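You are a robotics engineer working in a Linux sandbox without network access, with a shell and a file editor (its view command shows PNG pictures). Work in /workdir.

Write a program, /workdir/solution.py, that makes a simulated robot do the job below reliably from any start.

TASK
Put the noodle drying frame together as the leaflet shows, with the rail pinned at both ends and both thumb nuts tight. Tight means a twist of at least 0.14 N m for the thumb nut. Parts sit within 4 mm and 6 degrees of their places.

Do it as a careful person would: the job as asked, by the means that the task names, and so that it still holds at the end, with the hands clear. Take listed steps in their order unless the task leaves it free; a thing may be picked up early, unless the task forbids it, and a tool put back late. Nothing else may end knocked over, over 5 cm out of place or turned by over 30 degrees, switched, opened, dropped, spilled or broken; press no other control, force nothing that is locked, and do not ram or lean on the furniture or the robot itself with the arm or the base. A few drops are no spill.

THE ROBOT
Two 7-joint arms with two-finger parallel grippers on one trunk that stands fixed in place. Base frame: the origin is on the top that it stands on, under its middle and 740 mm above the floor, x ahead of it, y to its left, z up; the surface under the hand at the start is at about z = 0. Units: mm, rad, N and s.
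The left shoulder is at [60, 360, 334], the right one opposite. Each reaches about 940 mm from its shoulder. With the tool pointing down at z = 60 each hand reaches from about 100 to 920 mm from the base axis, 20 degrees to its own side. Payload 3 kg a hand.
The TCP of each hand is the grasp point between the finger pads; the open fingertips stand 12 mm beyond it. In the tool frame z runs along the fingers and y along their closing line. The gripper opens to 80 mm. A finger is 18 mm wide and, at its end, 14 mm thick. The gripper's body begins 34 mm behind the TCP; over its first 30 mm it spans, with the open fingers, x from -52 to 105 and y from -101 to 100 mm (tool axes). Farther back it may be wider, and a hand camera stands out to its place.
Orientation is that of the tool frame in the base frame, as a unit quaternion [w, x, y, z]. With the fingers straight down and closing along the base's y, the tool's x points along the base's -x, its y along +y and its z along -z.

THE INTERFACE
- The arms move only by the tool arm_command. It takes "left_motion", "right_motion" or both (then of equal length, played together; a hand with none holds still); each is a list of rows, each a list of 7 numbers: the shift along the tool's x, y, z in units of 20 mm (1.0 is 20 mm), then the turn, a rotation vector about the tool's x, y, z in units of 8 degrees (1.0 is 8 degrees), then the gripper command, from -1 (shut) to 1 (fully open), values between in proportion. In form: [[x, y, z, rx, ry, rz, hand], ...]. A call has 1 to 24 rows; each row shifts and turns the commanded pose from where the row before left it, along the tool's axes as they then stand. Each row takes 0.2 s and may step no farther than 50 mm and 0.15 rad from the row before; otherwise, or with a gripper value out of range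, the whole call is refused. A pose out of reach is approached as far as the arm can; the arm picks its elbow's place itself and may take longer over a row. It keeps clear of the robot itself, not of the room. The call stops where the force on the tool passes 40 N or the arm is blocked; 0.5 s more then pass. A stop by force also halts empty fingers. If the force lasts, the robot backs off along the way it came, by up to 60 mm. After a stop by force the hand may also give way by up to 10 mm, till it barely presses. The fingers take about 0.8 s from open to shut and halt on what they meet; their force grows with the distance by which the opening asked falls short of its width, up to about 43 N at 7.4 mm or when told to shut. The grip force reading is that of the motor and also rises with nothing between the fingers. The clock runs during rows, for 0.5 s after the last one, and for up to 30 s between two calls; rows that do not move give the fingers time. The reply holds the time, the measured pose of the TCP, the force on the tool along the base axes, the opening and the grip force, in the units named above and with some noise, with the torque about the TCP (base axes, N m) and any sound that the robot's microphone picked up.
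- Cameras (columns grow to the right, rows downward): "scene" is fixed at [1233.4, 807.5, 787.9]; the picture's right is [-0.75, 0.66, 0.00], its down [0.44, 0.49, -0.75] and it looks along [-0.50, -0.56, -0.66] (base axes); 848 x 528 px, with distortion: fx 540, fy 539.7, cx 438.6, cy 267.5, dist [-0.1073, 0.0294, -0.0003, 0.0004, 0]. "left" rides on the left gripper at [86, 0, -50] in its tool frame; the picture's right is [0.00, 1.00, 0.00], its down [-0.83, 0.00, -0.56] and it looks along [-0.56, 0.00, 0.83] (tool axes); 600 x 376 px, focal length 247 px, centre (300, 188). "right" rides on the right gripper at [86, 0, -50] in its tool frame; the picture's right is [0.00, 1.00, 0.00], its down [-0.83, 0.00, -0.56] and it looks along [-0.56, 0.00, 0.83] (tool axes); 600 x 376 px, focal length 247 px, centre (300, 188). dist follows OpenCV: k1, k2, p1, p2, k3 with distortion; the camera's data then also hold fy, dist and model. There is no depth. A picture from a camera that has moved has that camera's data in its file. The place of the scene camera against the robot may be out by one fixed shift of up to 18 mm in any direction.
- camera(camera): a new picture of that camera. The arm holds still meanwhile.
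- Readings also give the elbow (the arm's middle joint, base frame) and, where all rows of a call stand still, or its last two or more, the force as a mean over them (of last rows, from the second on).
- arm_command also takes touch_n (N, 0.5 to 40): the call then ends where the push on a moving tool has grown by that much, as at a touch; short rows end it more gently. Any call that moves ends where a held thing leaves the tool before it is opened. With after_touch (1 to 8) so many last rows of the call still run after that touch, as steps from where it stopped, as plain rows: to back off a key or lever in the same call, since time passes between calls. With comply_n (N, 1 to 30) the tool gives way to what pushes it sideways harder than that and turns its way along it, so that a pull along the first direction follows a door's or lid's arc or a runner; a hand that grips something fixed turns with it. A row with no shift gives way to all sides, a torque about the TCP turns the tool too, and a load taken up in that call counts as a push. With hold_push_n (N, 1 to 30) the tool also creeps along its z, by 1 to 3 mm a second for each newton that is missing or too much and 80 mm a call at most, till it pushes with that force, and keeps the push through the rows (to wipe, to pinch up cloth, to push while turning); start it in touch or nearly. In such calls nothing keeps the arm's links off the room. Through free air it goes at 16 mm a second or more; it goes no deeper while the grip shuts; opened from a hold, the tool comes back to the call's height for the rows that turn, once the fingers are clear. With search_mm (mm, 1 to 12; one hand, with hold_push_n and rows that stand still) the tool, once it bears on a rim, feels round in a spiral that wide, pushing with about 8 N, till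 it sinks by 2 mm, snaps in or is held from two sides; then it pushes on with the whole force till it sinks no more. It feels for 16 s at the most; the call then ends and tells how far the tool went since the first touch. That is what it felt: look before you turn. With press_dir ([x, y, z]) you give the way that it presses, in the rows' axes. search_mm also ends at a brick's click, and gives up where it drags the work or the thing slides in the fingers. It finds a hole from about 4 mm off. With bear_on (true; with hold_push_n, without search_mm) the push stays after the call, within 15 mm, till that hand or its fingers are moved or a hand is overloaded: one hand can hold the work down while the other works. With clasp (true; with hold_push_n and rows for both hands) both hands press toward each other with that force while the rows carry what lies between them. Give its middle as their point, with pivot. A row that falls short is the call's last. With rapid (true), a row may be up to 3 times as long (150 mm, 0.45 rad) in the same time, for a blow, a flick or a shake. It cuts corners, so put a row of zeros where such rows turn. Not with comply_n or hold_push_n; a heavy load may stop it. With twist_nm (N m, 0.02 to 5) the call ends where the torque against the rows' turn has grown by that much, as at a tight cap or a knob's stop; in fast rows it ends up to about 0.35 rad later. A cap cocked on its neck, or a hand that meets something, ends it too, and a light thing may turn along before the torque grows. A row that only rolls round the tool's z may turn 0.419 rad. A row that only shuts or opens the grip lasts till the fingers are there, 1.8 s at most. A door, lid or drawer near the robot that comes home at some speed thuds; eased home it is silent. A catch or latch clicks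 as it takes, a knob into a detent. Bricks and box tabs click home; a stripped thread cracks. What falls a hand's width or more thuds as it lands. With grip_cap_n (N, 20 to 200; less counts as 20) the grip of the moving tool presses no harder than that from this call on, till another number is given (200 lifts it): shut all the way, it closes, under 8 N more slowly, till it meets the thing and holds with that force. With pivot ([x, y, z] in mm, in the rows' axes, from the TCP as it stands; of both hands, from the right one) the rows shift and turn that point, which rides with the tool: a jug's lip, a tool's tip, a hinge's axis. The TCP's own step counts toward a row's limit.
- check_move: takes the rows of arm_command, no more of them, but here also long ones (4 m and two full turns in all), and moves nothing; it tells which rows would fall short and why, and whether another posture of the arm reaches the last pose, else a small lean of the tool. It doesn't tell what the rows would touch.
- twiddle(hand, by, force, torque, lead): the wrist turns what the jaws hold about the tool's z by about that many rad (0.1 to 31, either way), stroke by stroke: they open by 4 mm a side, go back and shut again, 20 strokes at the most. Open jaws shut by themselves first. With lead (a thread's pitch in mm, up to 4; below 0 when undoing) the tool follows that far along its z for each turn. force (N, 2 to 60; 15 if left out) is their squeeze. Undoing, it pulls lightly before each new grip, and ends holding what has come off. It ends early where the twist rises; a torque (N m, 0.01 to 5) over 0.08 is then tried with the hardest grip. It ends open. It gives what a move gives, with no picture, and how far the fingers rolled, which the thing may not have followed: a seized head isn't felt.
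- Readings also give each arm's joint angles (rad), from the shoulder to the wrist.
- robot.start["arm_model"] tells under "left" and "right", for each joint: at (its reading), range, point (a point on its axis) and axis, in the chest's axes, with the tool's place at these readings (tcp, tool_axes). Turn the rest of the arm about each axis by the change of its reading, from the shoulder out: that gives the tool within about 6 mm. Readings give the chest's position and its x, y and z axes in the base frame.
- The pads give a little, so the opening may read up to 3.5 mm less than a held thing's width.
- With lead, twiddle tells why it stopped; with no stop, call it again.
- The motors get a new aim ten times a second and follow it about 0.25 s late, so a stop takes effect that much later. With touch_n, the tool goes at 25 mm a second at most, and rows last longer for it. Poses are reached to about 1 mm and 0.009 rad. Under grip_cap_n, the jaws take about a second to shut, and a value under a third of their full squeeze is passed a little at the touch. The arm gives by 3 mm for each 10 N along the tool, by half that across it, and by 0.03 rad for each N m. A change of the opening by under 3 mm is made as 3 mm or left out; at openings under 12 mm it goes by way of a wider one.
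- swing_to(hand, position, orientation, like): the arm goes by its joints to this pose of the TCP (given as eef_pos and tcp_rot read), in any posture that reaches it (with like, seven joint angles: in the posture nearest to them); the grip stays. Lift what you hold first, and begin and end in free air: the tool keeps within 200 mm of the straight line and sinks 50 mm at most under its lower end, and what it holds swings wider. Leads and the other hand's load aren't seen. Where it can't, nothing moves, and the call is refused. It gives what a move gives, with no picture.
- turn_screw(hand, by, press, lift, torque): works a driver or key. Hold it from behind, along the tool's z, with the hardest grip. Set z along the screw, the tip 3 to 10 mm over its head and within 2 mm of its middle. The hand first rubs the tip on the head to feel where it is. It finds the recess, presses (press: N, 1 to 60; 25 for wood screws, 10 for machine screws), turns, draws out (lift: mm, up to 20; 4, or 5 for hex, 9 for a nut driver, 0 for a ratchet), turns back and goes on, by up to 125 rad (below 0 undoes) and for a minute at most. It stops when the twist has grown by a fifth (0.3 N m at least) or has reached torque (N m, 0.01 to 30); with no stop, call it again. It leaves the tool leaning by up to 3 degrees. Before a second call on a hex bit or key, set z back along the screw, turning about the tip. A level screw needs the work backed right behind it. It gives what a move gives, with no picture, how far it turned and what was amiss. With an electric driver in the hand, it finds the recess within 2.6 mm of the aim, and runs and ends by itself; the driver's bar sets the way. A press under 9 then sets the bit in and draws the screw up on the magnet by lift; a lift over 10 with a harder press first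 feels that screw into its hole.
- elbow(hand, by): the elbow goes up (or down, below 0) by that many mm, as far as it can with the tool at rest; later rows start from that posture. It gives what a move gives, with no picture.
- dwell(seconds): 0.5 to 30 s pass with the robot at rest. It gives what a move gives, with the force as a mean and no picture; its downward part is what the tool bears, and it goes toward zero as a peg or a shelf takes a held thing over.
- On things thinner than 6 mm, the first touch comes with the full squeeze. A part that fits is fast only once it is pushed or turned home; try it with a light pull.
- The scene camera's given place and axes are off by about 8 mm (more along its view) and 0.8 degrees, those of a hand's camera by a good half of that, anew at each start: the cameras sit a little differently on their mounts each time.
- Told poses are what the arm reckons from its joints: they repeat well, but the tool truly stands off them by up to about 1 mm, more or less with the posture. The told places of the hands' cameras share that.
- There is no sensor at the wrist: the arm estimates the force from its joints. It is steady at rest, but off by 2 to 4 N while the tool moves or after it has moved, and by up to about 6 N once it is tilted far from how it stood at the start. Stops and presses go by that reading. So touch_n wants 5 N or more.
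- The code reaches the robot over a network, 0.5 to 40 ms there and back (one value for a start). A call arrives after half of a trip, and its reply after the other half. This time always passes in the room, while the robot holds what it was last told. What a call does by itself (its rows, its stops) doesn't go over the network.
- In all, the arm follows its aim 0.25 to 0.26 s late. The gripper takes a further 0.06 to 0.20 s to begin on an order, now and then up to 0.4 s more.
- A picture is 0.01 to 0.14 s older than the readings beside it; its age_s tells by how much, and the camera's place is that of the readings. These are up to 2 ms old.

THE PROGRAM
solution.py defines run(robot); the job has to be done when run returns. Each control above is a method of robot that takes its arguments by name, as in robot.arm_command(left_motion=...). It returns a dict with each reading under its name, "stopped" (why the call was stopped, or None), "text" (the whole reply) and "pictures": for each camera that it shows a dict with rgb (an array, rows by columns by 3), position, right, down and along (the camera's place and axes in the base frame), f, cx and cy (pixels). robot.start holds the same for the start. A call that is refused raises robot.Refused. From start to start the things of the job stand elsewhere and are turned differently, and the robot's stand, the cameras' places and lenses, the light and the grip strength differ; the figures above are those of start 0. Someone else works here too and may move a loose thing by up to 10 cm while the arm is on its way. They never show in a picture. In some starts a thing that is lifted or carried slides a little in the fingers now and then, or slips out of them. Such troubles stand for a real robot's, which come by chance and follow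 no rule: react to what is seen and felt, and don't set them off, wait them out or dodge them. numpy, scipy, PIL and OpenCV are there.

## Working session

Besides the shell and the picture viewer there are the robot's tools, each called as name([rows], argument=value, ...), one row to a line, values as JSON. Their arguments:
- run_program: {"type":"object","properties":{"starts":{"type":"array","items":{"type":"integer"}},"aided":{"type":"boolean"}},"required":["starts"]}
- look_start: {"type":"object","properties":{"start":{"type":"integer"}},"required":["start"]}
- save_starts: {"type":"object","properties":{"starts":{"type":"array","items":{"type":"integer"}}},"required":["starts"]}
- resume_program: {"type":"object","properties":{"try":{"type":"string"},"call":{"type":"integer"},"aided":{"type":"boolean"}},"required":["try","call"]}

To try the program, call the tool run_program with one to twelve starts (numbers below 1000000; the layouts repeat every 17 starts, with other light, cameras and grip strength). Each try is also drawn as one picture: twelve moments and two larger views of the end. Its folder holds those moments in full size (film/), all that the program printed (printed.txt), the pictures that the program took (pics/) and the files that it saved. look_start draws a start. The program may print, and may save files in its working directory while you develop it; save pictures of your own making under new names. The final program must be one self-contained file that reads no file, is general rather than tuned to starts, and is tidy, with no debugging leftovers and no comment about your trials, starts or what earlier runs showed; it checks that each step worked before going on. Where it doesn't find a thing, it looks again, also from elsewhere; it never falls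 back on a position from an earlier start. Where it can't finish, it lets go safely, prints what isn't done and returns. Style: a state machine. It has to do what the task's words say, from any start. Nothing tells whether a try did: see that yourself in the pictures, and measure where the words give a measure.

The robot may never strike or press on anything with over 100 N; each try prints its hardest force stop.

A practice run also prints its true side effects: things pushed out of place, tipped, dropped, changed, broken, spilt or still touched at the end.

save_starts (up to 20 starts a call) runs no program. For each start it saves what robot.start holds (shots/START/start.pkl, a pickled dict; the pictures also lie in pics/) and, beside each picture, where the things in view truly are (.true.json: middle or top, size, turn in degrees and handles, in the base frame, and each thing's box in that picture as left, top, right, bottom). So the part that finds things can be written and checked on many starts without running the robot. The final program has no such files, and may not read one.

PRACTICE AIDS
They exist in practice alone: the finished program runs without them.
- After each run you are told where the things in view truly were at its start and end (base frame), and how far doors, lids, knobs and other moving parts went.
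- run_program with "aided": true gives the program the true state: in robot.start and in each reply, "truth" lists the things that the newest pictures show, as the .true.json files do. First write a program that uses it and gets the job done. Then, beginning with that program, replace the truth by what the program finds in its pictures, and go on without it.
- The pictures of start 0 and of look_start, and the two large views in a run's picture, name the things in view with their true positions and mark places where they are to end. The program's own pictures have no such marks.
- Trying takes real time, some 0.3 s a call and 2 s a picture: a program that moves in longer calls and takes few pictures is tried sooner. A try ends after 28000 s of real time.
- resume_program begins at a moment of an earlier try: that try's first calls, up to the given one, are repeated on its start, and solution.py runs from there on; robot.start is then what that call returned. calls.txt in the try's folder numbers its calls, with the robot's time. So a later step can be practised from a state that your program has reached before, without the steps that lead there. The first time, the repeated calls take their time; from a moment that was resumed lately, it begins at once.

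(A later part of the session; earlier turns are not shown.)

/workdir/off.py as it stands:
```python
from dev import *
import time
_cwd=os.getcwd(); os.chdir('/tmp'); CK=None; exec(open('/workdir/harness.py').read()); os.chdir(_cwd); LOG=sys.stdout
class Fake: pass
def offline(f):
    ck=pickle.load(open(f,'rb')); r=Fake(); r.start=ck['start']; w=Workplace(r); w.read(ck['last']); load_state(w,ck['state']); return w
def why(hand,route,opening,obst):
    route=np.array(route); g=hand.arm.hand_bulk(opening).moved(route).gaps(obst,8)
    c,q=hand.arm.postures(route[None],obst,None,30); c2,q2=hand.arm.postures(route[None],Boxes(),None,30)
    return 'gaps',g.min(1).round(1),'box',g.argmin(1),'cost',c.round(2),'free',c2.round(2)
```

```bash
cd /workdir && cat src/h_*
```

```text
# ----------------------------------------------------------------------------
# Choosing a grip and picking a part up
# ----------------------------------------------------------------------------

def handling(**values):
    return SimpleNamespace(**values)


def any_way_round(step):
    return [turn(Z, angle) for angle in range(0, 360, step)]


def grips(stations, tilts, rise=0.0):
    return [(station, tilt, rise) for station in stations for tilt in tilts]


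END_FOR_END = any_way_round(180)
ROUND = {"pin": 18.0, "nut": 24.8, "rod": 12.0}     # widths
PIN_HEAD = [(8.5, -60, 0), (9.5, -52, 0), (8.5, -67, 0)]
TILTS = (0, -20, 20, -40)
SHOVE = 75.0                                        # how far a part that is hemmed in is pushed

# centre and axis: where and along what the part is gripped; bite: how far the fingertips reach
# below the centre; slack: opening over its width; grips: how far from the centre, with what tilt
# and how much higher, the best first; moving: grips that are good enough to move it elsewhere;
# seated: grips for a part that is in the frame; rests: the ways in which it may be put down.
# A rail or an arm that lies on the wrong face is stood on end, to be taken by its other faces,
# and a nut that lies upside down is tipped on to its rim.
HANDLING = {
    "upright": handling(centre=(0, 0, 55), axis=Z, bite=6, slack=(14, 8, 4), symmetry=END_FOR_END,
                        grips=grips([0], (20, 15, 10, 0)), moving=grips((0, 40, -40, 90), TILTS), seated=[],
                        rests=RESTS["upright"]),
    "rail": handling(centre=(0, 0, 0), axis=X, bite=7.5, slack=(14, 8, 4),
                     symmetry=END_FOR_END + [turn(X, 180), turn(Y, 180)],
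                     grips=grips([12 - RAIL_END], (25, 20, 15)) + grips([7], (-65, -72), RAIL_END - 18),
                     moving=grips((0, 60, 120), TILTS) + grips((0, 60, 120), (0, -20), 8) + [(-120, 20, 0)],
                     seated=[(-RAIL_END - 5, 25, 0), (RAIL_END + 5, -45, 0), (-25, 0, 0), (RAIL_END + 5, -78, 0)],
                     rests=[RESTS["rail"][0], shift(0, 0, RAIL_END) @ turn(Y, 90), RESTS["rail"][1]]),
    "arm": handling(centre=(0, 0, 11), axis=Y, bite=8, slack=(14, 8, 4), symmetry=END_FOR_END,
                    grips=grips([0], (0, -12, 12, -24, 24)) + [(4, -75, 0), (-4, 75, 0), (4, -66, 0)],
                    moving=grips((47, 77, -77), TILTS) + grips((47, 77), [0], 8), seated=grips([0], (0, -12, 12), 2),
                    rests=[pose(), shift(0, 0, 108) @ turn(X, 90) @ shift(0, 0, -11), *RESTS["arm"][1:]]),
    "pin": handling(centre=(0, 0, 10), axis=Z, bite=6, slack=(14, 8, 4), symmetry=any_way_round(5),
                    grips=PIN_HEAD + [(-5, 20, 0), (-5, 10, 0), (-10, 20, 0), (-13, 25, 0)],
                    moving=PIN_HEAD + grips((0, -5), TILTS), seated=PIN_HEAD, rests=RESTS["pin"]),
    "nut": handling(centre=(0, 0, 8), axis=Z, bite=4, slack=(14, 8, 4), symmetry=any_way_round(15),
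                    grips=grips([0], (0, -15, 25)) + [(3, -30, 0)],
                    moving=grips([0], (0, -15, -25)) + [(0, 25, -1.5), (3, -35, 0), (4, -45, 0), (3, -50, -1),
                                                        (3, -40, 2), (3, -45, 4), (3, -40, 5)],
                    seated=[(0, 0, 0)],
                    rests=RESTS["nut"][:2] + [shift(0, 0, 14) @ turn(Y, 105) @ shift(0, 0, -8), RESTS["nut"][2]]),
    "rod": handling(centre=(0, 0, 0), axis=X, bite=4.5, slack=(12, 5), symmetry=END_FOR_END,
                    grips=grips((0, 30, 60), (0, -15, 15, -30)), moving=grips((0, 70, 130, -130), TILTS),
                    seated=grips((0, 40), (0, -15)), rests=RESTS["rod"][1:2]),
}


def fingertip_depth(tilt):
    """How far the lowest corner of the fingers stands under the TCP."""
    return 12 * np.cos(np.radians(tilt)) + 9 * abs(np.sin(np.radians(tilt)))


def held_round(part, local):
    """Whether the fingers are on the round side of a part whose pose is given in the tool's axes."""
    return part.kind in ROUND and abs(local[1, :3] @ HANDLING[part.kind].axis) < 0.7


def width_of(part, local):
    if held_round(part, local):
        return ROUND[part.kind]
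    return float(np.ptp(corners(part.shape.hull.moved(local))[..., 1]))


def between_pads(part, local):
    """A held part's pose once the pads have squared and centred it."""
    if held_round(part, local):
        axis = local[:3, :3] @ HANDLING[part.kind].axis
        square = aligned(axis, axis * (1, 0, 1))
    else:
        across = local[:3, np.abs(local[1, :3]).argmax()]
        square = aligned(across, Y * np.sign(across[1]))
    local = square @ local
    return shift(0, -carry(local, part.shape.middle())[1], 0) @ local


def grip_groups(part, choices):
    """Groups of equivalent tool poses on a resting part, each with its cost.
    A pin or a nut that lies on its side can also be taken by its ends."""
    h, T = HANDLING[part.kind], part.world()
    centre, middle, axis = carry(T, h.centre), carry(T, part.shape.middle()), T[:3, :3] @ h.axis

    def tool(point, yaw, tilt, rise=0.0):
        return shift(*point[:2], max(point[2] - h.bite + rise, 2.5) + fingertip_depth(tilt)) @ tool_turn(yaw, tilt)

    if abs(axis[2]) < 0.7:
        groups = [(way, [heading(way)]) for way in (axis, -axis)]
        for tilt, side in itertools.product((*TILTS, -60), both(90)) if part.kind in ("pin", "nut") else ():
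            yield 3.0, [tool(middle, heading(axis) + side, tilt)]
    else:
        yaws = heading(T[:3, np.abs(T[2, :3]).argmin()]) + np.arange(0, 360, 10)
        groups = [(None, yaws)] if part.kind in ROUND else [(None, [yaw]) for yaw in yaws[::9]]
    for (k, (station, tilt, rise)), (way, yaws) in itertools.product(enumerate(choices), groups):
        yield 0.3 * min(k, 8), [tool(centre + station * (turn(Z, yaw)[:3, 0] if way is None else way), yaw, tilt, rise)
                                for yaw in yaws]


def best_route(arm, routes, opening, obstacles, near=None, tries=14):
    """Of the routes of the tool, the one that the arm follows best: cost, index, first posture."""
    routes = np.array(routes)
    bulk = arm.hand_bulk(opening).moved(routes)
    gaps = bulk.gaps(obstacles, 8)
    costs = np.where(gaps.min((1, 2)) > 0.8, (8 - gaps[..., :len(arm.palm)].min((1, 2))) / 8, np.inf)
    usable = np.flatnonzero(np.isfinite(costs))
    if not len(usable):
        return np.inf, None, None
    strain, joints = arm.postures(routes[usable], obstacles, near, tries)
    best = np.argmin(strain + costs[usable])
    return strain[best] + costs[usable[best]], usable[best], joints[best, 0]


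def tool_routes(part, grip, paths):
    """The tool's routes that take a part so gripped along one of the paths, any way round."""
    routes = [[T @ S @ grip for T in path] for path in paths for S in HANDLING[part.kind].symmetry]
    return [route + [route[-1] @ shift(0, 0, -RETREAT)] for route in routes]


def covered(place, part):
    """Whether another part lies on a loose one."""
    others = Boxes.joined([p.shape.solid.moved(p.local) for p in place.loose() if p is not part and p.kind != "block"])
    lifted = np.array([shift(0, 0, rise) @ part.local for rise in (10, 20, 30)])
    return part.parent is None and part.shape.solid.moved(lifted).gaps(others).min() < -3


def pick_options(place, part, choices, narrowly=False):
    """Yields the ways in which a hand can take a resting part, if need be with little room to spare."""
    obstacles = place.obstacles(ignoring=[part])
    own = part.shape.hull.moved(part.world())
    for cost, tools in [] if covered(place, part) else grip_groups(part, choices):
        local = inverse(tools[0]) @ part.world()
        width, span = width_of(part, between_pads(part, local)), width_of(part, local)
        pad = Boxes.spanning((both(9), (width / 2 - 7, width / 2 + 7), (-6, 12)))
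        routes = [[shift(0, 0, rise) @ tool for rise in (HOVER + 10, 25, 12, 0)] for tool in tools]
        for hand in place.hands.values():
            arm = hand.slim_arm if narrowly else hand.arm
            if hand.arm.palm.moved(tools[0]).gaps(own).min() < 0.5 or pad.moved(tools[0]).gaps(own).min() > -3:
                continue
            for k, slack in enumerate(HANDLING[part.kind].slack):
                strain, best, joints = best_route(arm, routes, span + slack, obstacles, hand.joints)
                if np.isfinite(strain):
                    yield SimpleNamespace(cost=cost + strain + k, hand=hand, part=part, width=width, joints=joints,
                                          opening=span + slack, grip=inverse(part.world()) @ tools[best], rest=None)
                    break


def can_be_gripped(place, part):
    return any(pick_options(place, part, HANDLING[part.kind].moving))


def best_option(place, options, paths):
    """Of the ways to take a part, the best from which the hand can go on along one of the paths."""
    best = None
    for option in sorted(options, key=lambda o: o.cost):
        if best is None or option.cost < best.cost:
            routes = tool_routes(option.part, option.grip, paths)
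            obstacles = place.obstacles([option.part])
            cost = option.cost + best_route(option.hand.arm, routes, option.width + 5, obstacles)[0]
            if np.isfinite(cost) and (best is None or cost < best.cost):
                best = SimpleNamespace(**{**vars(option), "cost": cost})
    return best


def plan_pick(place, part, paths):
    return best_option(place, pick_options(place, part, HANDLING[part.kind].grips), paths)


IN_HAND = (0.5, 0.3, 0.5, 0.25, 0.3, 0.25)      # leeway of a held part, in the tool's axes
SLID = (3, 0.4, 3, 0.4, 4, 0.4)                 # the same once it has slid


@contextlib.contextmanager
def kept_lengthwise(part):
    """Keeps a rod from being slid along by fits to close views, which show its ends badly."""
    before = part.local
    yield
    if part.kind == "rod":
        part.local = part.local @ shift((inverse(part.local) @ before)[0, 3], 0, 0)


def approach(place, plan):
    """Takes the open hand to over a part, as planned."""
    hand = plan.hand
    place.park(place.other(hand))
    hand.open()
    place.travel(hand, plan.joints, shift(0, 0, HOVER + 10) @ plan.part.world() @ plan.grip)


def rule_out(place, plan):
    """Keeps the same grip on a loose part from being tried again."""
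    if plan.part.parent is None:
        place.felt = Boxes.joined([place.felt, fingers(plan.opening).grown(-3).moved(plan.part.local @ plan.grip)])


def descend(place, plan):
    """Lowers the fingers round the part."""
    hand, tool = plan.hand, plan.part.world() @ plan.grip
    hand.opening = plan.opening
    hand.glide(shift(0, 0, HOVER) @ tool, rest=3)
    if hand.glide(shift(0, 0, 18) @ tool, tool, step=5, rest=1, touch_n=15):
        hand.glide(shift(0, 0, HOVER) @ tool, step=12)
        rule_out(place, plan)
        raise Trouble(f"the hand met something over the {plan.part.kind}")


def take_hold(place, plan):
    hand = plan.hand
    descend(place, plan)
    hand.set_fingers(0)
    if abs(hand.gap - plan.width + 1.5) > 3.5:
        if hand.gap > 3:
            rule_out(place, plan)
        hand.set_fingers(plan.opening)
        raise Trouble(f"the fingers missed the {plan.part.kind}")
    hand.held_width = plan.width


def pick_up(place, plan):
    """Takes a part as planned, after a close look at it, and lifts it."""
    hand, part = plan.hand, plan.part
    approach(place, plan)
    views = [place.picture(hand.name), place.picture("scene")]
    with kept_lengthwise(part):
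        search(views[:1], part, place.parts, (4, 4, 0, 0, 0, 0))
        fit(views[:1], [part], {part: (1.5, 1.5, 0.7, 0.1, 0.1, 2)}, place.parts)
    if place.check_loose(views, part.local[:3, 3]):
        raise Trouble("something has been moved")
    take_hold(place, plan)
    place.felt = Boxes()
    part.attach(hand.name, between_pads(part, inverse(hand.pose) @ part.local))
    hand.load = part
    hand.glide(shift(0, 0, 10) @ hand.aim, shift(0, 0, HOVER + 10) @ hand.aim, step=15)


def onlookers(views, hand):
    """The leeway of the places that views are taken from, other than from this hand."""
    return {view.tools.get(view.mount.parent, view.mount): (1, 1, 1, *[0.15 if view.mount.parent else 0.08] * 3)
            for view in views if not (hand and view.mount is hand.mount)}


def check_grip(place, hand, views):
    """Finds how the held part sits in the fingers, also where it has slid; tells whether it could.
    A nut that is seen along its axis shows too little for that."""
    part = hand.load
    if part.kind == "nut" and angle_between(hand.mount.local[:3, 3] - part.local[:3, 3], part.local[:3, 2]) < 17:
        return False
    first = fit(views, [part], {part: IN_HAND, **onlookers(views, hand)}, place.parts)
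    if first.share(part) < 0.85:
        slid = Part(part.kind, part.anchor, hand.name)
        others = [p for p in place.parts if p is not part]
        with kept_lengthwise(slid):
            search(views, slid, others, (14, 0, 14, 0, 20, 0))
        second = fit(views, [slid], {slid: SLID, **onlookers(views, hand)}, others)
        if second.amount(slid) > 1.15 * first.amount(part) + 2:
            print('SLID',six(part.local),six(slid.local),first.share(part),second.share(slid),file=LOG)
            part.attach(hand.name, slid.local)
            return not second.under(0.45, slid)
    print('  grip',part.kind,round(first.share(part),2),round(first.amount(part)),file=LOG)
    return not first.under(0.45, part)


def let_go(hand, slack):
    """Opens the fingers a little and draws the hand back."""
    hand.load = None
    hand.set_fingers(hand.held_width + slack)
    hand.glide(hand.aim @ shift(0, 0, -15), hand.aim @ shift(0, 0, -RETREAT), step=12)


def bring(place, hand, paths):
    """Carries the held part to the start of the best path; tells which one that is and
    relabels the part so that it follows the path as it stands."""
    part = hand.load
    symmetry = HANDLING[part.kind].symmetry
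    routes, obstacles = tool_routes(part, inverse(part.local), paths), place.obstacles_for(hand)
    for give in (0, 1.5):
        cost, best, joints = best_route(hand.arm, routes, hand.gap + 5, obstacles.grown(-give), hand.joints, 40)
        if np.isfinite(cost):
            part.attach(hand.name, part.local @ inverse(symmetry[best % len(symmetry)]))
            place.travel(hand, joints, routes[best][0])
            return best // len(symmetry)
    raise NoRoom(f"the {part.kind} cannot be brought to its place as it is held")


def set_down_path(rest):
    return [shift(0, 0, rise) @ rest for rise in (HOVER, 20, 1.5)]


def spare_rests(place, part, rest):
    """Poses in which a part would rest that way on bare table, with room round it
    and away from the table's edges, the handiest first."""
    turns = []
    for T in (turn(Z, yaw) @ rest for yaw in range(0, 360, 45)):
        if all(apart(T @ S, other)[1] > 10 for S in HANDLING[part.kind].symmetry for other in turns):
            turns.append(T)
    clear = 4 * cv2.distanceTransform(place.bare_table.astype(np.uint8), cv2.DIST_L2, 3)
    rests = np.array([shift(spot) @ T for spot in ground(REACH, 4)[::9, ::9][clear[::9, ::9] > 20] for T in turns])
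    points = np.vstack([corners(part.shape.hull).reshape(-1, 3), part.shape.inner_points()[:60]])
    outlines = points @ rests[:, :2, :3].transpose(0, 2, 1) + rests[:, None, :2, 3]
    bare = sample(clear, (outlines - np.array(REACH)[:, 0]) / 4).min(1)
    inside = np.minimum(outlines - place.table_top[:, 0], place.table_top[:, 1] - outlines).min((1, 2))
    others = [p.shape.hull.moved(p.local) for p in place.parts if p is not part and p.parent is None]
    room = part.shape.hull.moved(rests).gaps(Boxes.joined(others + [place.site()]), 100).min(1)
    stretch = np.min([np.linalg.norm(rests[:, :2, 3] - h.arm.points[0, :2], axis=1) for h in place.hands.values()], 0)
    distance = np.linalg.norm(rests[:, :2, 3] - part.world(place.tools())[:2, 3], axis=1)
    costs = distance / 4 + 2 * np.maximum(np.abs(stretch - 570) - 110, 0) - 2 * room - 3 * np.minimum(inside, 170)
    cramped, chosen = (room < 35) | (bare < 30) | (inside < 60), []
    for k in np.lexsort((costs, cramped)):
        if (room[k] > 15 and bare[k] > 20 and inside[k] > 30 and len(chosen) < 60
                and all(length(rests[k] - T) > 80 or length((rests[k] - T)[:3, :3]) > 0.1 for T in chosen)):
            chosen.append(rests[k])
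    return chosen


def relays(place, part):
    """Yields, for each way in which a part may rest, the plans that put it down so on a spare spot."""
    choices = HANDLING[part.kind].moving
    options = list(pick_options(place, part, choices)) or list(pick_options(place, part, choices, narrowly=True))

    def plans(rests):
        misses = 0
        for rest in rests:
            plan = best_option(place, options, [set_down_path(rest)])
            if plan:
                plan.rest = rest
                yield plan
            misses = 0 if plan else misses + 1
            if misses > 30:
                return

    for way in HANDLING[part.kind].rests if options else []:
        yield plans(spare_rests(place, part, way))


def plan_relay(place, part, paths, future=None, limit=np.inf):
    """A way to move a part to a spot from which it can be taken along one of the paths
    for less than the limit, once things stand as they do in the future workplace."""
    future = copy.copy(future or place)
    others = [p for p in future.parts if p is not part]
    for plans in relays(place, part):
        good = []
        for plan in plans:
            future.parts = others + [Part(part.kind, plan.rest)]
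            onward = plan_pick(future, future.parts[-1], paths)
            if onward and onward.cost < limit:
                plan.cost += onward.cost
                good.append(plan)
                if len(good) == 4:
                    break
        if good:
            return min(good, key=lambda plan: plan.cost)
    return None


def plan_move(place, parts):
    """A way to move one of the parts that have not been moved yet to a spot with room round it."""
    return next((plan for part in parts if part not in place.moved
                 for plans in relays(place, part) for plan in plans), None)


def shoves(place, part):
    """Yields the ways in which shut fingers can push a loose part some way over the table."""
    hull, middle = part.shape.hull, carry(part.local, part.shape.middle())
    others = Boxes.joined([p.shape.hull.moved(p.world()) for p in place.parts if p is not part])
    for yaw in heading(part.local[:3, np.abs(part.local[2, :3]).argmin()]) + np.arange(0, 360, 90):
        way = turn(Z, yaw)[:3, 0]
        strokes = np.array([shift(s * way) for s in np.linspace(0, SHOVE, 6)])
        gaps, end = hull.moved(strokes @ part.local).gaps(others, 3).min(1), (middle + SHOVE * way)[:2]
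        if gaps.min() < gaps[0] - 3 or min(*(end - place.table_top[:, 0]), *(place.table_top[:, 1] - end)) < 80:
            continue
        behind = middle + (((corners(hull.moved(part.local)) - middle) @ way).min() - 15) * way
        for hand, tilt, round_about in itertools.product(place.hands.values(), TILTS, (0, 180)):
            tool = shift(*behind[:2], 2.5 + fingertip_depth(tilt)) @ tool_turn(yaw + round_about, tilt)
            route = [shift(0, 0, HOVER + 25) @ tool, shift(0, 0, 25) @ tool, *(strokes @ tool)]
            if hand.arm.hand_bulk(0).moved(np.array(route[:3])).gaps(hull.moved(part.local)).min() > 2:
                cost, _, joints = best_route(hand.arm, [route], 0, place.obstacles([part]), hand.joints)
                if np.isfinite(cost):
                    yield SimpleNamespace(cost=cost + abs(tilt) / 40, hand=hand, part=part, joints=joints, grip=None,
                                          route=route, rest=strokes[-1] @ part.local)


def plan_shove(place, parts, close):
    """A way to push one of the parts that no fingers fit round, or one that is close to it, till they do."""
    future, stuck = copy.copy(place), [part for part in parts if not can_be_gripped(place, part)]
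    for part in (part for part in stuck + close if stuck and part.kind != "rod"):
        for plan in sorted(shoves(place, part), key=lambda plan: plan.cost):
            pushed = Part(part.kind, plan.rest)
            future.parts = [pushed if p is part else p for p in place.parts]
            if any(can_be_gripped(future, pushed if p is part else p) for p in stuck):
                return plan
    return None


def shove(place, plan):
    """Pushes a part as planned; it then has to be found again."""
    hand = plan.hand
    place.park(place.other(hand))
    hand.open()
    place.travel(hand, plan.joints, plan.route[0])
    if place.check_loose([place.picture(hand.name), place.picture("scene")], plan.part.local[:3, 3]):
        raise Trouble("something has been moved")
    hand.set_fingers(0)
    hand.glide(*plan.route[1:], step=5, touch_n=15, rest=1)
    back = shift(-8 * unit((plan.rest - plan.part.local)[:3, 3])) @ hand.aim
    hand.glide(back, shift(0, 0, HOVER + 25) @ back, step=12)
    hand.open()
    plan.part.local = plan.rest
    place.forget(plan.part)


def set_down(place, hand, rests):
    """Puts the held part down on the table in one of the poses, and sees whether it stays there."""
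    part = hand.load
    rest = rests[bring(place, hand, [set_down_path(T) for T in rests])]
    seen = check_grip(place, hand, [place.picture(hand.name)])
    tool = rest @ inverse(part.local)
    stopped = hand.glide(shift(0, 0, 12) @ tool, shift(0, 0, -1) @ tool, step=4, touch_n=7, rest=1)
    if seen and stopped and hand.pose[2, 3] > tool[2, 3] + 5:
        hand.glide(shift(0, 0, HOVER) @ tool, step=12)
        place.bare_table &= np.linalg.norm(ground(REACH, 4) - rest[:3, 3] * (1, 1, 0), axis=2) > 40
        raise Trouble(f"something is in the way where the {part.kind} was to be put down")
    part.attach(None, rest)
    place.moved.append(part)
    let_go(hand, 12)
    hand.open()
    place.check_loose([place.picture(hand.name), place.picture("scene")], rest[:3, 3])


def put_aside(place, hand):
    """Puts the held part down wherever there is room for it."""
    place.park(place.other(hand))
    for way in HANDLING[hand.load.kind].rests:
        rests = spare_rests(place, hand.load, way)
        for first in range(0, len(rests), 5):
            with contextlib.suppress(NoRoom):
                return set_down(place, hand, rests[first:first + 5])
    raise Trouble(f"there is no room to put the {hand.load.kind} down")
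```

```bash
cd /workdir && cat src/j_* && cat src/g_* && cat t_.py
```

```text
# ----------------------------------------------------------------------------
# The job as a state machine: each state does one step and returns the next state
# ----------------------------------------------------------------------------

class Job:
    PATIENCE = 8        # troubles in a row after which the job is given up
    STEPS = 400         # and states in all

    def __init__(self, robot):
        self.robot, self.place = robot, Workplace(robot)
        self.slots, self.slot, self.plan = [], None, None
        self.troubles, self.inspected = 0, False

    def run(self, state):
        for _ in range(self.STEPS):
            try:
                print('STATE',state.__name__,file=LOG)
                state = state()
            except (Trouble, self.robot.Refused) as trouble:
                print(f"Trouble: {trouble}.")
                print('TROUBLE',trouble,file=LOG)
                self.troubles += 1
                state = self.recover if self.troubles <= self.PATIENCE else None
            if not state:
                break
        self.finish()

    def holder(self):
        return next((hand for hand in self.place.hands.values() if hand.load), None)

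    def survey(self):
        self.place.survey(self.troubles)
        self.slots, self.troubles = frame_slots(self.place.plank), 0
        return self.choose

    def choose(self):
        """Decides what is to be done next."""
        place, empty = self.place, [slot for slot in self.slots if not slot.part]
        if self.holder():
            return self.join if self.slot in empty and self.troubles < 2 else self.put_aside
        if place.last_seen is not None or any(place.missing(slot.kind) for slot in empty):
            place.seek()
        self.slot = next((slot for slot in self.slots if slot.part and not slot.settled), None)
        if self.slot:
            return self.settle
        if not empty:
            return None if self.inspected else self.inspect
        self.plan = empty == self.slots and len(place.moved) < 10 and plan_fetching(place)
        if not self.plan:
            self.plan, self.slot = plan_step(place, [slot for slot in empty if slot.kind == empty[0].kind])
        print('PLAN',self.plan.part.kind,self.plan.hand.name,round(self.plan.cost,2),self.plan.part.local[:3,3],self.plan.grip is not None and six(self.plan.grip),self.plan.rest is not None and self.plan.rest[:3,3],'cpu',round(_time.process_time(),1),file=LOG)
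        return self.push if self.plan.grip is None else self.pick

    def push(self):
        shove(self.place, self.plan)
        return self.choose

    def pick(self):
        pick_up(self.place, self.plan)
        return self.join if self.slot else self.relay

    def relay(self):
        set_down(self.place, self.holder(), [self.plan.rest])
        return self.choose

    def put_aside(self):
        if self.holder():
            put_aside(self.place, self.holder())
        return self.choose

    def join(self):
        place, hand, slot = self.place, self.holder(), self.slot
        self.inspected = False
        place.park(place.other(hand))
        check_grip(place, hand, [place.picture(hand.name)])
        if slot.kind == "rail":
            thread_rail(place, hand, slot)
        else:
            lower_into(place, hand, slot)
            leave_in(place, hand, slot, hand.load, ENTRIES[slot.kind].end)
        self.troubles = 0
        return self.choose

    def settle(self):
        """Tightens a nut, which leaves the arm under it askew, or sets another part right."""
        self.inspected = False
        if self.slot.kind == "nut":
            tighten(self.place, self.slot)
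            next(slot for slot in self.slots if slot.kind == "arm" and slot.host is self.slot.host).settled = False
        else:
            self.slot.settled = True
            self.slot.corrections += 1
            set_right(self.place, self.slot)
        self.troubles = 0
        return self.choose

    def check_hands(self):
        """Gives up what has slipped out of the fingers, and opens them where they are shut on something else."""
        self.place.read(self.robot.dwell(seconds=1))
        for hand in self.place.hands.values():
            if hand.load and hand.gap < 3:
                self.place.forget(hand.load)
                hand.load = None
            elif hand.load:
                hand.held_width = min(hand.held_width, hand.gap + 3)
            elif hand.opening == 0 and hand.gap > 3:
                hand.set_fingers(hand.gap + 8)

    def recover(self):
        """Frees the hands after a trouble; then all is looked at afresh."""
        self.check_hands()
        if not self.slots:
            return self.survey
        self.place.unseen = Boxes()
        for hand in self.place.hands.values():
            if not hand.load and not hand.parked:
                self.place.back_off(hand)
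        return self.inspect

    def inspect(self):
        """Looks the frame over and marks what has to be set right."""
        inspect_frame(self.place, self.slots)
        for slot in self.slots:
            if slot.part and length(slot.error()) > ASTRAY and HANDLING[slot.kind].seated and slot.corrections < 4:
                print('ASTRAY',slot.kind,slot.error(),file=LOG)
                slot.settled = False
        self.inspected = True
        return self.choose

    def finish(self):
        """Puts down what is still held, clears the hands away and tells how far the job is done."""
        parking = [functools.partial(self.place.park, hand) for hand in self.place.hands.values()]
        for step in [self.check_hands, self.put_aside, *parking, self.put_aside, *parking]:
            try:
                step()
            except (Trouble, self.robot.Refused) as trouble:
                print(f"Trouble: {trouble}.")
        undone = [slot.kind for slot in self.slots if not (slot.part and slot.settled and length(slot.error()) < 4)]
        if undone or not self.slots:
            print("Not done:", ", ".join(undone) or "all of it")
        else:
            print("The frame is together." if self.inspected else "Not done: the last check of the frame")


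def run(robot):
    job = Job(robot)
    job.run(job.survey)
# ----------------------------------------------------------------------------
# The workplace: what stands where, looking at it and moving among it
# ----------------------------------------------------------------------------

KIT = {"block": 1, "upright": 2, "rail": 1, "arm": 2, "rod": 6, "pin": 2, "nut": 2}
REACH = ((-60, 980), (-850, 1000))   # the part of the table that is searched
HOVER = 45.0                         # height over a thing at which the hand stands by
RETREAT = 40.0                       # how far the hand draws back from a thing
TABLE = Boxes.spanning(((-900, 1600), both(1600), (-200, 0)))
BEHIND = Boxes.spanning(((-900, 120), both(190), (0, 1100)), ((-900, -60), both(1600), (0, 220)))


def slab(height):
    """Stands for all things on the table up to a height, till they are found."""
    return Boxes.spanning(((170, 1600), both(1600), (0, height)))


def bare_table(views, parts=()):
    """Which points of a fine grid over the table are bare but for the parts, and the table's extent."""
    points = ground(REACH, 4)
    bare = np.any([sample(colour_map(view, "table"), view.project(points)) > 0.5 for view in views], axis=0)
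    bare = cv2.medianBlur(bare.astype(np.uint8), 3)
    for box in (box for part in parts for box in corners(part.shape.hull.grown(10).moved(part.local))):
        cv2.fillConvexPoly(bare, cv2.convexHull(((box - points[0, 0])[:, :2] / 4).astype(np.int32)), 1)
    _, labels, sizes, _ = cv2.connectedComponentsWithStats(cv2.morphologyEx(bare, cv2.MORPH_OPEN, np.ones((5, 5))))
    if len(sizes) < 2:
        raise Trouble("the table is not in view")
    top = points[labels == 1 + sizes[1:, cv2.CC_STAT_AREA].argmax(), :2]
    return bare > 0, np.percentile(top, (0.5, 99.5), axis=0).T


def slanted(azimuth, slant):
    """A direction that is slanted from straight down toward an azimuth."""
    return carry(tool_turn(azimuth, slant), Z)


class Workplace:
    def __init__(self, robot):
        self.robot = robot
        self.hands = {name: Hand(robot, name, self.read) for name in HANDS}
        self.scene_camera, self.table_colours = None, {}
        self.parts, self.plank = [], None
        self.moved = []                     # the parts that have been put down elsewhere
        self.last_seen = None               # where a thing was that has gone missing
        self.unseen = slab(270)
        self.felt = Boxes()                 # where the fingers have met something unknown
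        self.bare_table = self.table_top = None

    def read(self, reply):
        for hand in self.hands.values():
            hand.read(reply)

    def other(self, hand):
        return next(h for h in self.hands.values() if h is not hand)

    def tools(self):
        return {name: Node(hand.pose) for name, hand in self.hands.items()}

    def loose(self, kind=None):
        return [p for p in self.parts if p.parent is None and p.kind in KIT and kind in (None, p.kind)]

    def built(self):
        return [p for p in self.parts if isinstance(p.parent, Part)]

    def site(self):
        """The room that the finished frame takes up."""
        return Boxes.spanning((both(RAIL_END), both(108), (0, 236))).moved(self.plank.local)

    def missing(self, kind):
        return KIT[kind] - sum(p.kind == kind for p in self.parts)

    # -- moving about

    def obstacles(self, ignoring=()):
        """Everything that stands still: the table, the back of the robot and what is not held.
        A rod that lies in its notches counts as being in their middle, and may be brushed."""
        standing = [p.shape.hull.moved(p.parent.world() @ p.anchor).grown(-1.5) if p.kind == "rod" and p.parent
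                    else p.shape.hull.moved(p.world())
                    for p in self.parts if p not in ignoring and not isinstance(p.parent, str)]
        return Boxes.joined([TABLE, BEHIND, self.unseen, self.felt] + standing)

    def obstacles_for(self, hand):
        other = self.other(hand)
        return Boxes.joined([self.obstacles(), other.bulk().grown(8), other.arm.base])

    def travel(self, hand, joints, target):
        """Takes an arm through free air to a posture; what it holds is kept over the table."""
        hand.parked = False
        over = self.table_top + (70, -70) if hand.load else None
        for _ in range(8):
            path = hand.arm.path(hand.joints, joints, hand.hand_bulk(), self.obstacles_for(hand), over)
            if path is None:
                break
            if hand.follow(path, target):
                return
        raise NoRoom(f"no clear way for the {hand.name} arm")

    def go_to_best(self, hand, targets, costs, margin=20):
        """Takes the tool to the cheapest of the poses that leave it this much room, and opens empty fingers."""
        targets, obstacles = np.array(targets), self.obstacles_for(hand)
        room = hand.arm.hand_bulk(OPEN, hand.load_bulk()).moved(targets).gaps(obstacles, margin + 15).min(1)
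        costs = np.where(room >= margin, np.array(costs) + (margin + 15 - room) / 30, np.inf)
        order = [k for k in np.argsort(costs) if np.isfinite(costs[k])]
        for first in range(0, len(order), 48):
            batch = order[first:first + 48]
            strain, joints = hand.arm.postures(targets[batch, None], obstacles, hand.joints, 8)
            best = np.argmin(strain + costs[batch])
            if np.isfinite(strain[best]):
                self.travel(hand, joints[best, 0], targets[batch[best]])
                if not hand.load:
                    hand.open()
                return
        raise NoRoom(f"no room for the {hand.name} hand")

    def back_off(self, hand):
        """Draws a hand back or up, whichever gives it more room, if it needs any."""
        targets = np.array([hand.aim, hand.aim @ shift(0, 0, -RETREAT), shift(0, 0, RETREAT) @ hand.aim])
        room = hand.hand_bulk().moved(targets).gaps(self.obstacles_for(hand), 60).min(1)
        hand.glide(targets[room.argmax()], step=12, touch_n=20, rest=1)

    def park(self, hand):
        if not hand.parked:
            targets = [shift(330, hand.side * 720, 380) @ tool_turn(yaw, 0) for yaw in range(0, 360, 45)]
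            self.go_to_best(hand, targets, np.zeros(len(targets)))
            hand.parked = True

    # -- looking

    def picture(self, camera):
        picture = self.robot.camera(camera=camera)["pictures"][camera]
        mount, bulk = Node(self.scene_camera), []
        for name, hand in self.hands.items():
            if name == camera:
                hand.pose, mount = camera_pose(picture) @ inverse(hand.told_mount), hand.mount
            else:
                bulk += [hand.arm.link_bulk(hand.joints).grown(-6), hand.arm.palm.moved(hand.pose), hand.arm.base]
            bulk.append(fingers(hand.gap).grown(1.5).moved(hand.pose))
        view = View(picture, mount, self.tools(), Boxes.joined(bulk))
        colour = table_colour(view)
        if colour is not None:
            self.table_colours[camera] = colour
        view.table_colour = self.table_colours.get(camera, next(iter(self.table_colours.values()), np.zeros(3)))
        return view

    def aim_camera(self, hand, point, directions, distance, cost=lambda tool: 0.0):
        """Has a hand's camera look at a point along one of the directions."""
        targets = [shift(point) @ aligned(-Z, direction) @ turn(Z, roll) @ DOWN @ shift(0, 0, -distance)
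                   @ inverse(hand.mount.local) for direction in directions for roll in range(0, 360, 30)]
        self.go_to_best(hand, targets, [cost(tool) for tool in targets])

    def view_of(self, hand, *aim):
        self.aim_camera(hand, *aim)
        return self.picture(hand.name)

    def view_from_above(self, hand, point, distance):
        directions = [-Z] + [slanted(azimuth, slant) for slant in (20, 40) for azimuth in range(0, 360, 45)]
        return self.view_of(hand, point, directions, distance,
                            lambda tool: angle_between((tool @ hand.mount.local)[:3, 2], -Z) / 10)

    def close_views(self):
        """Pictures from the hands that are at the work."""
        return [self.picture(name) for name, hand in self.hands.items() if not hand.parked]

    def watch(self, hand, points, tools, along, slants=(50, 70), distance=210):
        """Has the other hand look at points, as nearly along a line as it can
        while it keeps clear of these poses of the hand."""
        watcher, middle = self.other(hand), points.mean(0)
        screens = Boxes.joined([hand.bulk()] + [p.shape.solid.moved(p.world()) for p in self.built()])

        def cost(tool):
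            eye = (tool @ watcher.mount.local)[:3, 3]
            return 8 * screens.hide(points, eye).mean() + 3 * (1 - abs(unit(eye - middle) @ along))

        self.unseen = Boxes.joined([hand.hand_bulk().moved(tool) for tool in tools])
        with contextlib.suppress(NoRoom):
            self.aim_camera(watcher, middle, [slanted(azimuth, slant) for azimuth in range(0, 360, 20)
                                              for slant in slants], distance, cost)
        self.unseen = Boxes()

    def overview(self, attempt):
        """Pictures of the whole table from high up, from other places at each attempt."""
        for hand in self.hands.values():
            hand.glide(shift(0, 0, max(0, 380 - hand.pose[2, 3])) @ hand.pose, step=45)
        for hand in self.hands.values():
            self.park(hand)
        views = [self.picture("scene")]
        middle = (bare_table(views)[1][0, 1] - 295) * X + carry(turn(Z, 140 * attempt), 70 * X) * (attempt > 0)
        for hand in self.hands.values():
            self.park(self.other(hand))
            views += [self.view_from_above(hand, middle + hand.side * y * Y, 430) for y in (170, 500)]
        return views

    def views_round(self, point):
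        """Three close pictures of a point from each hand, with the hand turned differently."""
        views, directions = [], [slanted(azimuth, 28) for azimuth in range(0, 360, 45)]
        for hand in reversed(self.hands.values()):
            self.park(self.other(hand))
            turns = [hand.pose]
            for _ in range(3):
                views.append(self.view_of(hand, point, directions, 270,
                                          lambda tool: sum(max(0, 80 - apart(tool, t)[1]) for t in turns) / 15))
                turns.append(hand.pose)
        return views

    def survey(self, attempt):
        """Looks the table over, corrects the cameras and finds the things."""
        self.parts, self.unseen = [], slab(270)
        self.scene_camera = camera_pose(self.robot.start["pictures"]["scene"])
        for hand in self.hands.values():
            hand.mount.local = hand.told_mount
        wide = self.overview(attempt)
        leaflet = find_leaflet(wide)
        planks = [p for view in wide[1:] for p in find("plank", [view], [], REACH, 1, RESTS["plank"], ROUGH)]
        if not (leaflet and planks):
            raise Trouble("the plank and the leaflet are not both in view")
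        plank = Part("plank", levelled(max(planks, key=lambda p: p.score).local))
        self.parts, self.unseen = [leaflet], slab(60)
        views = wide + self.views_round(plank.local[:3, 3])
        agreeing = calibrate(views, plank, [leaflet])
        if wide[0] not in agreeing or any(sum(v.mount is h.mount for v in agreeing) < 3 for h in self.hands.values()):
            raise Trouble("the cameras do not agree about the plank")
        fit(views, [leaflet], {leaflet: FLAT}, [plank], (10, 6, 3, 1.5))
        self.parts, self.plank = [leaflet, plank], plank
        for kind in KIT:
            self.parts += find(kind, wide, self.parts, REACH, KIT[kind], RESTS[kind][:2 if kind == "pin" else 1])
        things = self.parts[1:]
        result = fit(views, things, {**dict.fromkeys(things, FLAT), **camera_leeway(views)}, self.parts)
        print('SURVEY',len(agreeing),shares(result),len(things),file=LOG)
        if result.share(plank) < 0.85:
            raise Trouble("the plank has not stayed where it was")
        self.bare_table, self.table_top = bare_table(wide, [p for p in self.loose() if p.kind != "rod"])
        self.scene_camera, self.unseen = wide[0].mount.local, Boxes()

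    def still_there(self, views, part):
        """Whether a loose thing lies where it did; close views follow it if it has crept."""
        close, before = [view for view in views if view.mount.parent], part.local
        if part.kind == "rail" and rolled_over(close, part, self.parts):
            return False
        if colour_fit(close, part, self.parts)[1] < 0.45:
            colour, shown = colour_fit(views, part, self.parts)
            return shown < 0.6 or colour > 0.15
        if merit(views, part, self.parts, (2, 2, 0.3, 0.1, 0.1, 1.5)) > 0.5:
            part.local = before
            return True
        part.local = before
        search(views, part, self.parts, (7, 7, 0, 0, 0, 3))
        print('LOOSE',part.kind,six(before),six(part.local),file=LOG)
        return merit(views, part, self.parts, FLAT) > CONVINCING

    def check_loose(self, views, near=None):
        """Forgets the loose things that the views show to be gone, and tells which they are."""
        gone = [part for part in self.loose() if (near is None or length((part.local[:3, 3] - near)[:2]) < 330)
                and not self.still_there(views, part)]
        for part in gone:
            print('GONE',part.kind,six(part.local),file=LOG)
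            self.forget(part)
        return gone

    def forget(self, part):
        self.last_seen = part.world(self.tools())[:3, 3]
        self.parts.remove(part)

    def seek(self):
        """Looks for the missing things, from over where one was last seen and then from elsewhere."""
        spots = [(750, 170), (600, -170), (600, 500), (600, -500), (350, 500), (350, -500), (750, -100)]
        if self.last_seen is not None:
            x, y, _ = self.last_seen
            spots = [(x, y), (x - 130, y - 130), (x - 130, y + 130)] + spots
        self.unseen = slab(60)
        for x, y in spots:
            hand, views = self.hands["left" if y > 0 else "right"], []
            for aside in both(60):
                with contextlib.suppress(NoRoom):
                    self.park(self.other(hand))
                    views.append(self.view_from_above(hand, (min(x, 800), y + aside, 0), 330))
            views.append(self.picture("scene"))
            self.check_loose(views)
            for kind in filter(self.missing, KIT):
                self.parts += find(kind, views, self.parts, REACH, self.missing(kind))
            print('SEEK',x,y,[(p.kind,six(p.local).tolist(),round(p.score,2)) for p in self.parts[-2:] if hasattr(p,'score')],list(filter(self.missing, KIT)),file=LOG)
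            if not any(self.missing(kind) for kind in KIT if kind != "block"):
                break
        self.unseen, self.last_seen = Boxes(), None
from off import *
import re,io
import builtins
random=np.random.default_rng(0)
LOGN=open('/dev/null','w'); import dev; dev.LOG=LOGN
res={}
for run in sorted(glob.glob('runs/043*')+glob.glob('runs/041_start10[1-6]')):
    t=open(run+'/log.txt').read()
    for m in re.finditer(r'PLAN (upright|rail|arm|rod) (\w)\w+ \S+ \[([^\]]*)\].*\nSTATE pick\n(?:(?!STATE|PLAN).*\n)*?   = (v\d+[lr])\n.*\n   = (v\d+s)\n(.*)',t):
        kind,_,pos,a,b,nxt=m.groups()
        try: va,P=withstate(f'{run}/{a}.pkl'); vb,_=withstate(f'{run}/{b}.pkl')
        except Exception as e: continue
        pos=np.array(pos.split(),float)
        c=[p for p in P if p.kind==kind and p.parent is None and length(p.local[:3,3]-pos)<15]
        if not c: continue
        part=c[0]; T=part.local; views=[va,vb]
        moved=slid_along(views,part,P,100)
        if moved: print(run,a,kind,'moved',(inverse(T)@part.local)[:3,3])
        T=part.local
        d=random.choice([-1,1])*random.uniform(12,95)
        part.local=T@shift(d*LONG[kind]); ok=slid_along(views,part,P,100); e=apart(T,part.local)[0]
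        res.setdefault(kind,[]).append(e)
        if e>8: print('   ',run,a,kind,'shift',round(d),ok,round(e,1))
for k,e in res.items(): print(k,len(e),np.percentile(e,(50,80,90,100)))
```

```bash
cd /workdir && cat src/c_*
```

```text
# ----------------------------------------------------------------------------
# Fitting the models to pictures
# ----------------------------------------------------------------------------

def camera_pose(picture):
    axes = np.array([picture["right"], picture["down"], picture["along"]], float).T
    u, _, v = np.linalg.svd(axes)
    return pose(u @ v, picture["position"])


def sample(image, pixels):
    """Interpolated values of an image at pixel positions of any shape."""
    flat = np.asarray(pixels, np.float32).reshape(-1, 2)
    padded = np.pad(flat, ((0, -len(flat) % 256 or 256), (0, 0))).reshape(-1, 256, 2)
    values = cv2.remap(image, padded, None, cv2.INTER_LINEAR, borderMode=cv2.BORDER_CONSTANT)
    return values.reshape(-1, *image.shape[2:])[:len(flat)].reshape(*np.shape(pixels)[:-1], *image.shape[2:])


class View:
    """A picture with its camera, the hands' poses at that time and the robot's bulk."""

    def __init__(self, picture, mount, tools, bulk):
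        self.rgb = np.asarray(picture["rgb"])[..., :3]
        self.mount, self.tools, self.bulk = mount, tools, bulk
        self.focal = np.array([picture["f"], picture.get("fy", picture["f"])], float)
        self.centre = np.array([picture["cx"], picture["cy"]], float) - 0.5
        self.distortion = np.array(picture.get("dist", np.zeros(5)), float)
        self.size = np.array(self.rgb.shape[1::-1])
        self.smooth = cv2.GaussianBlur(self.rgb.astype(np.float32), (0, 0), 0.6)
        self.table_colour = None
        self.cache = {}

    @property
    def camera(self):
        return self.mount.world(self.tools)

    def project(self, points, camera=None):
        """Pixels of points; those outside the field of view land far off the picture."""
        local = carry(inverse(self.camera if camera is None else camera), points)
        n = local[..., :2] / np.maximum(local[..., 2:], 1e-3)
        r2 = (n * n).sum(-1, keepdims=True)
        if self.distortion.any():
            k1, k2, p1, p2, k3 = self.distortion
            a, b, r2 = n[..., :1], n[..., 1:], np.minimum(r2, 1.6)
            n = n * (1 + r2 * (k1 + r2 * (k2 + r2 * k3))) + np.concatenate(
                [2 * p1 * a * b + p2 * (r2 + 2 * a * a), p1 * (r2 + 2 * b * b) + 2 * p2 * a * b], -1)
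        return np.clip(n * self.focal + self.centre, -9000, 9000)

    def inside(self, pixels, border=3):
        return ((pixels > border) & (pixels < self.size - 1 - border)).all(-1)

    def edge_field(self, blur):
        """The picture's edges as vectors at twice their angle, spread over blur pixels."""
        level = max(0, round(2 * np.log2(blur)))
        if level not in self.cache:
            gx, gy = (cv2.Sobel(self.smooth, cv2.CV_32F, *order, scale=1 / 8) for order in ((1, 0), (0, 1)))
            field = np.dstack([(gx * gx - gy * gy).sum(2), (2 * gx * gy).sum(2)])
            field /= (np.linalg.norm(field, axis=2) + (self.smooth.mean(2) + 20) / 2.5)[..., None]
            self.cache[level] = cv2.GaussianBlur(field, (0, 0), 2 ** (level / 2)) * 2 ** (level / 2)
        return self.cache[level]

    def visible_edges(self, part, others):
        """The part's edge points that this view should show, with their places in it."""
        T, camera = part.world(self.tools), self.camera
        eye = carry(inverse(T), camera[:3, 3])
        points, tangents, outward, convex, rim = part.shape.outline(eye)
        pixels = self.project(carry(T, points), camera)
        keep = self.inside(pixels)
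        keep[keep] = ~part.shape.solid.grown(-0.1).hide(points[keep] + 0.25 * outward[keep], eye)
        screens = Boxes.joined([self.bulk] + [o.shape.solid.grown(0.7).moved(o.world(self.tools))
                                              for o in others if o is not part])
        keep[keep] = ~screens.hide(carry(T, points[keep]), camera[:3, 3])
        points, tangents, outward, pixels = points[keep], tangents[keep], outward[keep], pixels[keep]
        along = self.project(carry(T, points + tangents), camera) - pixels
        normals = unit(along)[:, ::-1] * (1, -1)
        away = self.project(carry(T, points + outward), camera) - pixels
        normals *= np.where((normals * away).sum(1) < 0, -1, 1)[:, None]
        weights = np.clip(np.linalg.norm(along, axis=1) * Shape.STEP / 5, 0.05, 1)
        return SimpleNamespace(points=points, pixels=pixels, normals=normals, weights=weights,
                               convex=convex[keep], rim=rim[keep])

    def match(self, part, others, reach):
        """For each clear model edge point, the picture's edge within reach (pixels)."""
        e = self.visible_edges(part, others)
        keep = e.convex.copy()
        if len(e.points) > 1:
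            i, j = cKDTree(e.pixels).query_pairs(6, output_type="ndarray").T
            across = np.abs(((e.pixels[i] - e.pixels[j]) * e.normals[i]).sum(1))
            twins = (across > 0.5) & (across < 2.6) & (np.abs((e.normals[i] * e.normals[j]).sum(1)) > 0.985)
            keep[i[twins]] = keep[j[twins]] = False
        points, pixels, normals = e.points[keep], e.pixels[keep], e.normals[keep]
        offsets = np.arange(-reach - 1.5, reach + 1.51, 0.5)
        line = pixels[:, None] + offsets[None, :, None] * normals[:, None]
        sideways = (normals[:, ::-1] * (1, -1))[:, None]
        profile = sum(sample(self.smooth, line + k * sideways) for k in (-1.5, -0.5, 0.5, 1.5)) / 4
        slope = np.linalg.norm(profile[:, 2:] - profile[:, :-2], axis=2)
        slope /= np.sqrt((profile[:, 1:-1].mean(2) + 20) / 120)
        middle, offsets = slope[:, 1:-1], offsets[2:-2]
        peaks = (middle >= slope[:, :-2]) & (middle > slope[:, 2:]) & (middle > 4)
        merit = peaks * np.sqrt(np.minimum(middle, 40)) * np.exp(-0.5 * (offsets / reach) ** 2)
        rows, best = np.arange(len(points)), merit.argmax(1)
        low, top, high = (slope[rows, best + k] for k in range(3))
        found = offsets[best] + 0.25 * (high - low) / np.maximum(2 * top - low - high, 1e-3)
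        hit = merit[rows, best] > 0
        return SimpleNamespace(view=self, part=part, points=points, normals=normals, hit=hit,
                               targets=pixels + np.where(hit, found, 0)[:, None] * normals,
                               errors=np.where(hit, found, np.inf), weights=e.weights[keep],
                               trust=hit * e.weights[keep] * np.minimum(top / 12, 1))


def pivot_of(node):
    """The point that a node turns about when it is corrected, in its parent's axes."""
    if not isinstance(node, Part) or isinstance(node.parent, Part):
        return node.local[:3, 3].copy()
    return np.zeros(3) if isinstance(node.parent, str) else carry(node.local, node.shape.middle())


def search(views, part, others, spans):
    """Tries the part, with all that rides on it, all over the spans (three lengths, three
    angles, either way) and leaves it where its edges lie best on those of the views."""
    group = [part] + [other for other in others if other.rides_on(part)]
    squares = (carry(part.local, part.shape.edges[:, :3]) - pivot_of(part)) ** 2
    scale = np.r_[1, 1, 1, np.radians(np.sqrt((squares.sum(1, keepdims=True) - squares).max(0)))]
    spans = np.array(spans) * scale
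    step = 2.0
    while np.prod(2 * np.floor(spans / step + 0.3) + 1) > 2500:
        step *= 1.2
    while True:
        grid = np.array(list(itertools.product(*[np.arange(-n, n + 1) for n in np.floor(spans / step + 0.3)])))
        grid = grid * step / scale
        turns, pivot = Rotation.from_rotvec(grid[:, 3:], degrees=True).as_matrix(), pivot_of(part)
        score = -1e-6 * (grid ** 2).sum(1)
        for view in views:
            to_parent, edges = part.local @ inverse(part.world(view.tools)), []
            for member in group:
                e = view.visible_edges(member, [part, *others])
                points = carry(to_parent @ member.world(view.tools), e.points)
                edges.append(np.c_[points, e.normals, e.weights][e.convex])
            edges = np.vstack(edges)
            if len(edges) < 4:
                continue
            every, camera = len(edges) // 130 + 1, to_parent @ view.camera
            points, (nx, ny, weights) = edges[::every, :3], edges[::every, 3:].T
            pixels = view.project((points - pivot) @ turns.transpose(0, 2, 1) + pivot + grid[:, None, :3], camera)
            distance = length(points.mean(0) - camera[:3, 3])
            field = sample(view.edge_field(0.55 * step * view.focal[0] / distance), pixels)
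            score += (field * np.c_[nx * nx - ny * ny, 2 * nx * ny]).sum(2) @ weights * every
        best = score.argmax()
        part.local = about(pivot, pose(turns[best], grid[best, :3])) @ part.local
        if step <= 2.0:
            return
        spans, step = np.minimum(spans, 1.2 * step), max(step / 2.4, 2.0)


def search_in(axes, views, part, others, spans):
    """The same for a loose part, with the spans given in other axes than the room's."""
    part.attach(Node(axes), inverse(axes) @ part.local)
    search(views, part, others, spans)
    part.attach(None, part.world())


def twist_rows(node, pivot, tools, points, gradients):
    """How residuals change with a node's shift and turn in its parent's axes."""
    parent = node.world(tools) @ inverse(node.local)
    g = gradients @ parent[:3, :3]
    return np.hstack([g, np.cross(carry(inverse(parent), points) - pivot, g)])


class Agreement:
    """How much of the parts' edges a fit has met in the pictures."""

    def __init__(self, matches):
        self.matches = matches

    def expected(self, *parts):
        return sum(m.weights.sum() for m in self.matches if m.part in parts)

    def amount(self, *parts):
        return sum(m.weights[np.abs(m.errors) < 1.0].sum() for m in self.matches if m.part in parts)

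    def share(self, *parts):
        return self.amount(*parts) / max(self.expected(*parts), 1e-6)

    def under(self, share, *parts):
        """Whether the parts should show well and less than this share of them does."""
        return self.expected(*parts) > 12 and self.share(*parts) < share


def fit(views, parts, free, others=(), reaches=(4, 2.5, 1.5), given=None):
    """Moves the free nodes till the parts' edges lie on those in the views.

    free gives for each node how far it may be off: three lengths and three angles,
    in its parent's axes. Edges are matched anew within each of the reaches (pixels),
    unless matches are given."""
    nodes = list(free)
    slot = {node: slice(6 * k, 6 * k + 6) for k, node in enumerate(nodes)}
    first = {node: node.local if node.anchor is None else node.anchor for node in nodes}
    pivot = {node: pivot_of(node) for node in nodes}
    stiffness = np.concatenate([np.r_[s[:3], np.radians(s[3:])] for s in free.values()]) ** -2.0
    screens = list(parts) + [o for o in others if o not in parts]
    for reach in reaches:
        matches = given or [view.match(part, screens, reach) for view in views for part in parts]
        for scale in (reach / 2, reach / 3, reach / 4):
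            H, b = np.diag(stiffness), np.zeros(len(stiffness))
            for node in nodes:
                moved = node.local @ inverse(first[node])
                b[slot[node]] = np.r_[carry(moved, pivot[node]) - pivot[node], spin_of(moved)]
            b *= stiffness
            for m in matches:
                if not m.hit.any():
                    continue
                view, camera = m.view, m.view.camera
                points = carry(m.part.world(view.tools), m.points)
                local = carry(inverse(camera), points)
                errors = ((view.project(points, camera) - m.targets) * m.normals).sum(1)
                g = m.normals * view.focal / local[:, 2:]
                g = np.c_[g, -(g * local[:, :2]).sum(1) / local[:, 2]] @ camera[:3, :3].T
                J = np.zeros((len(points), len(b)))
                for sign, owner in ((1, m.part), (-1, view.mount)):
                    for node in owner.chain(view.tools):
                        if node in slot:
                            J[:, slot[node]] += sign * twist_rows(node, pivot[node], view.tools, points, g)
                w = m.trust / (1 + (errors / scale) ** 2) / 0.8 ** 2
                H += J.T @ (J * w[:, None])
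                b += J.T @ (w * errors)
            step = -np.linalg.solve(H, b)
            for node in nodes:
                s = step[slot[node]]
                node.local = about(pivot[node], pose(spin(s[3:]), s[:3])) @ node.local
    return Agreement(matches)
```

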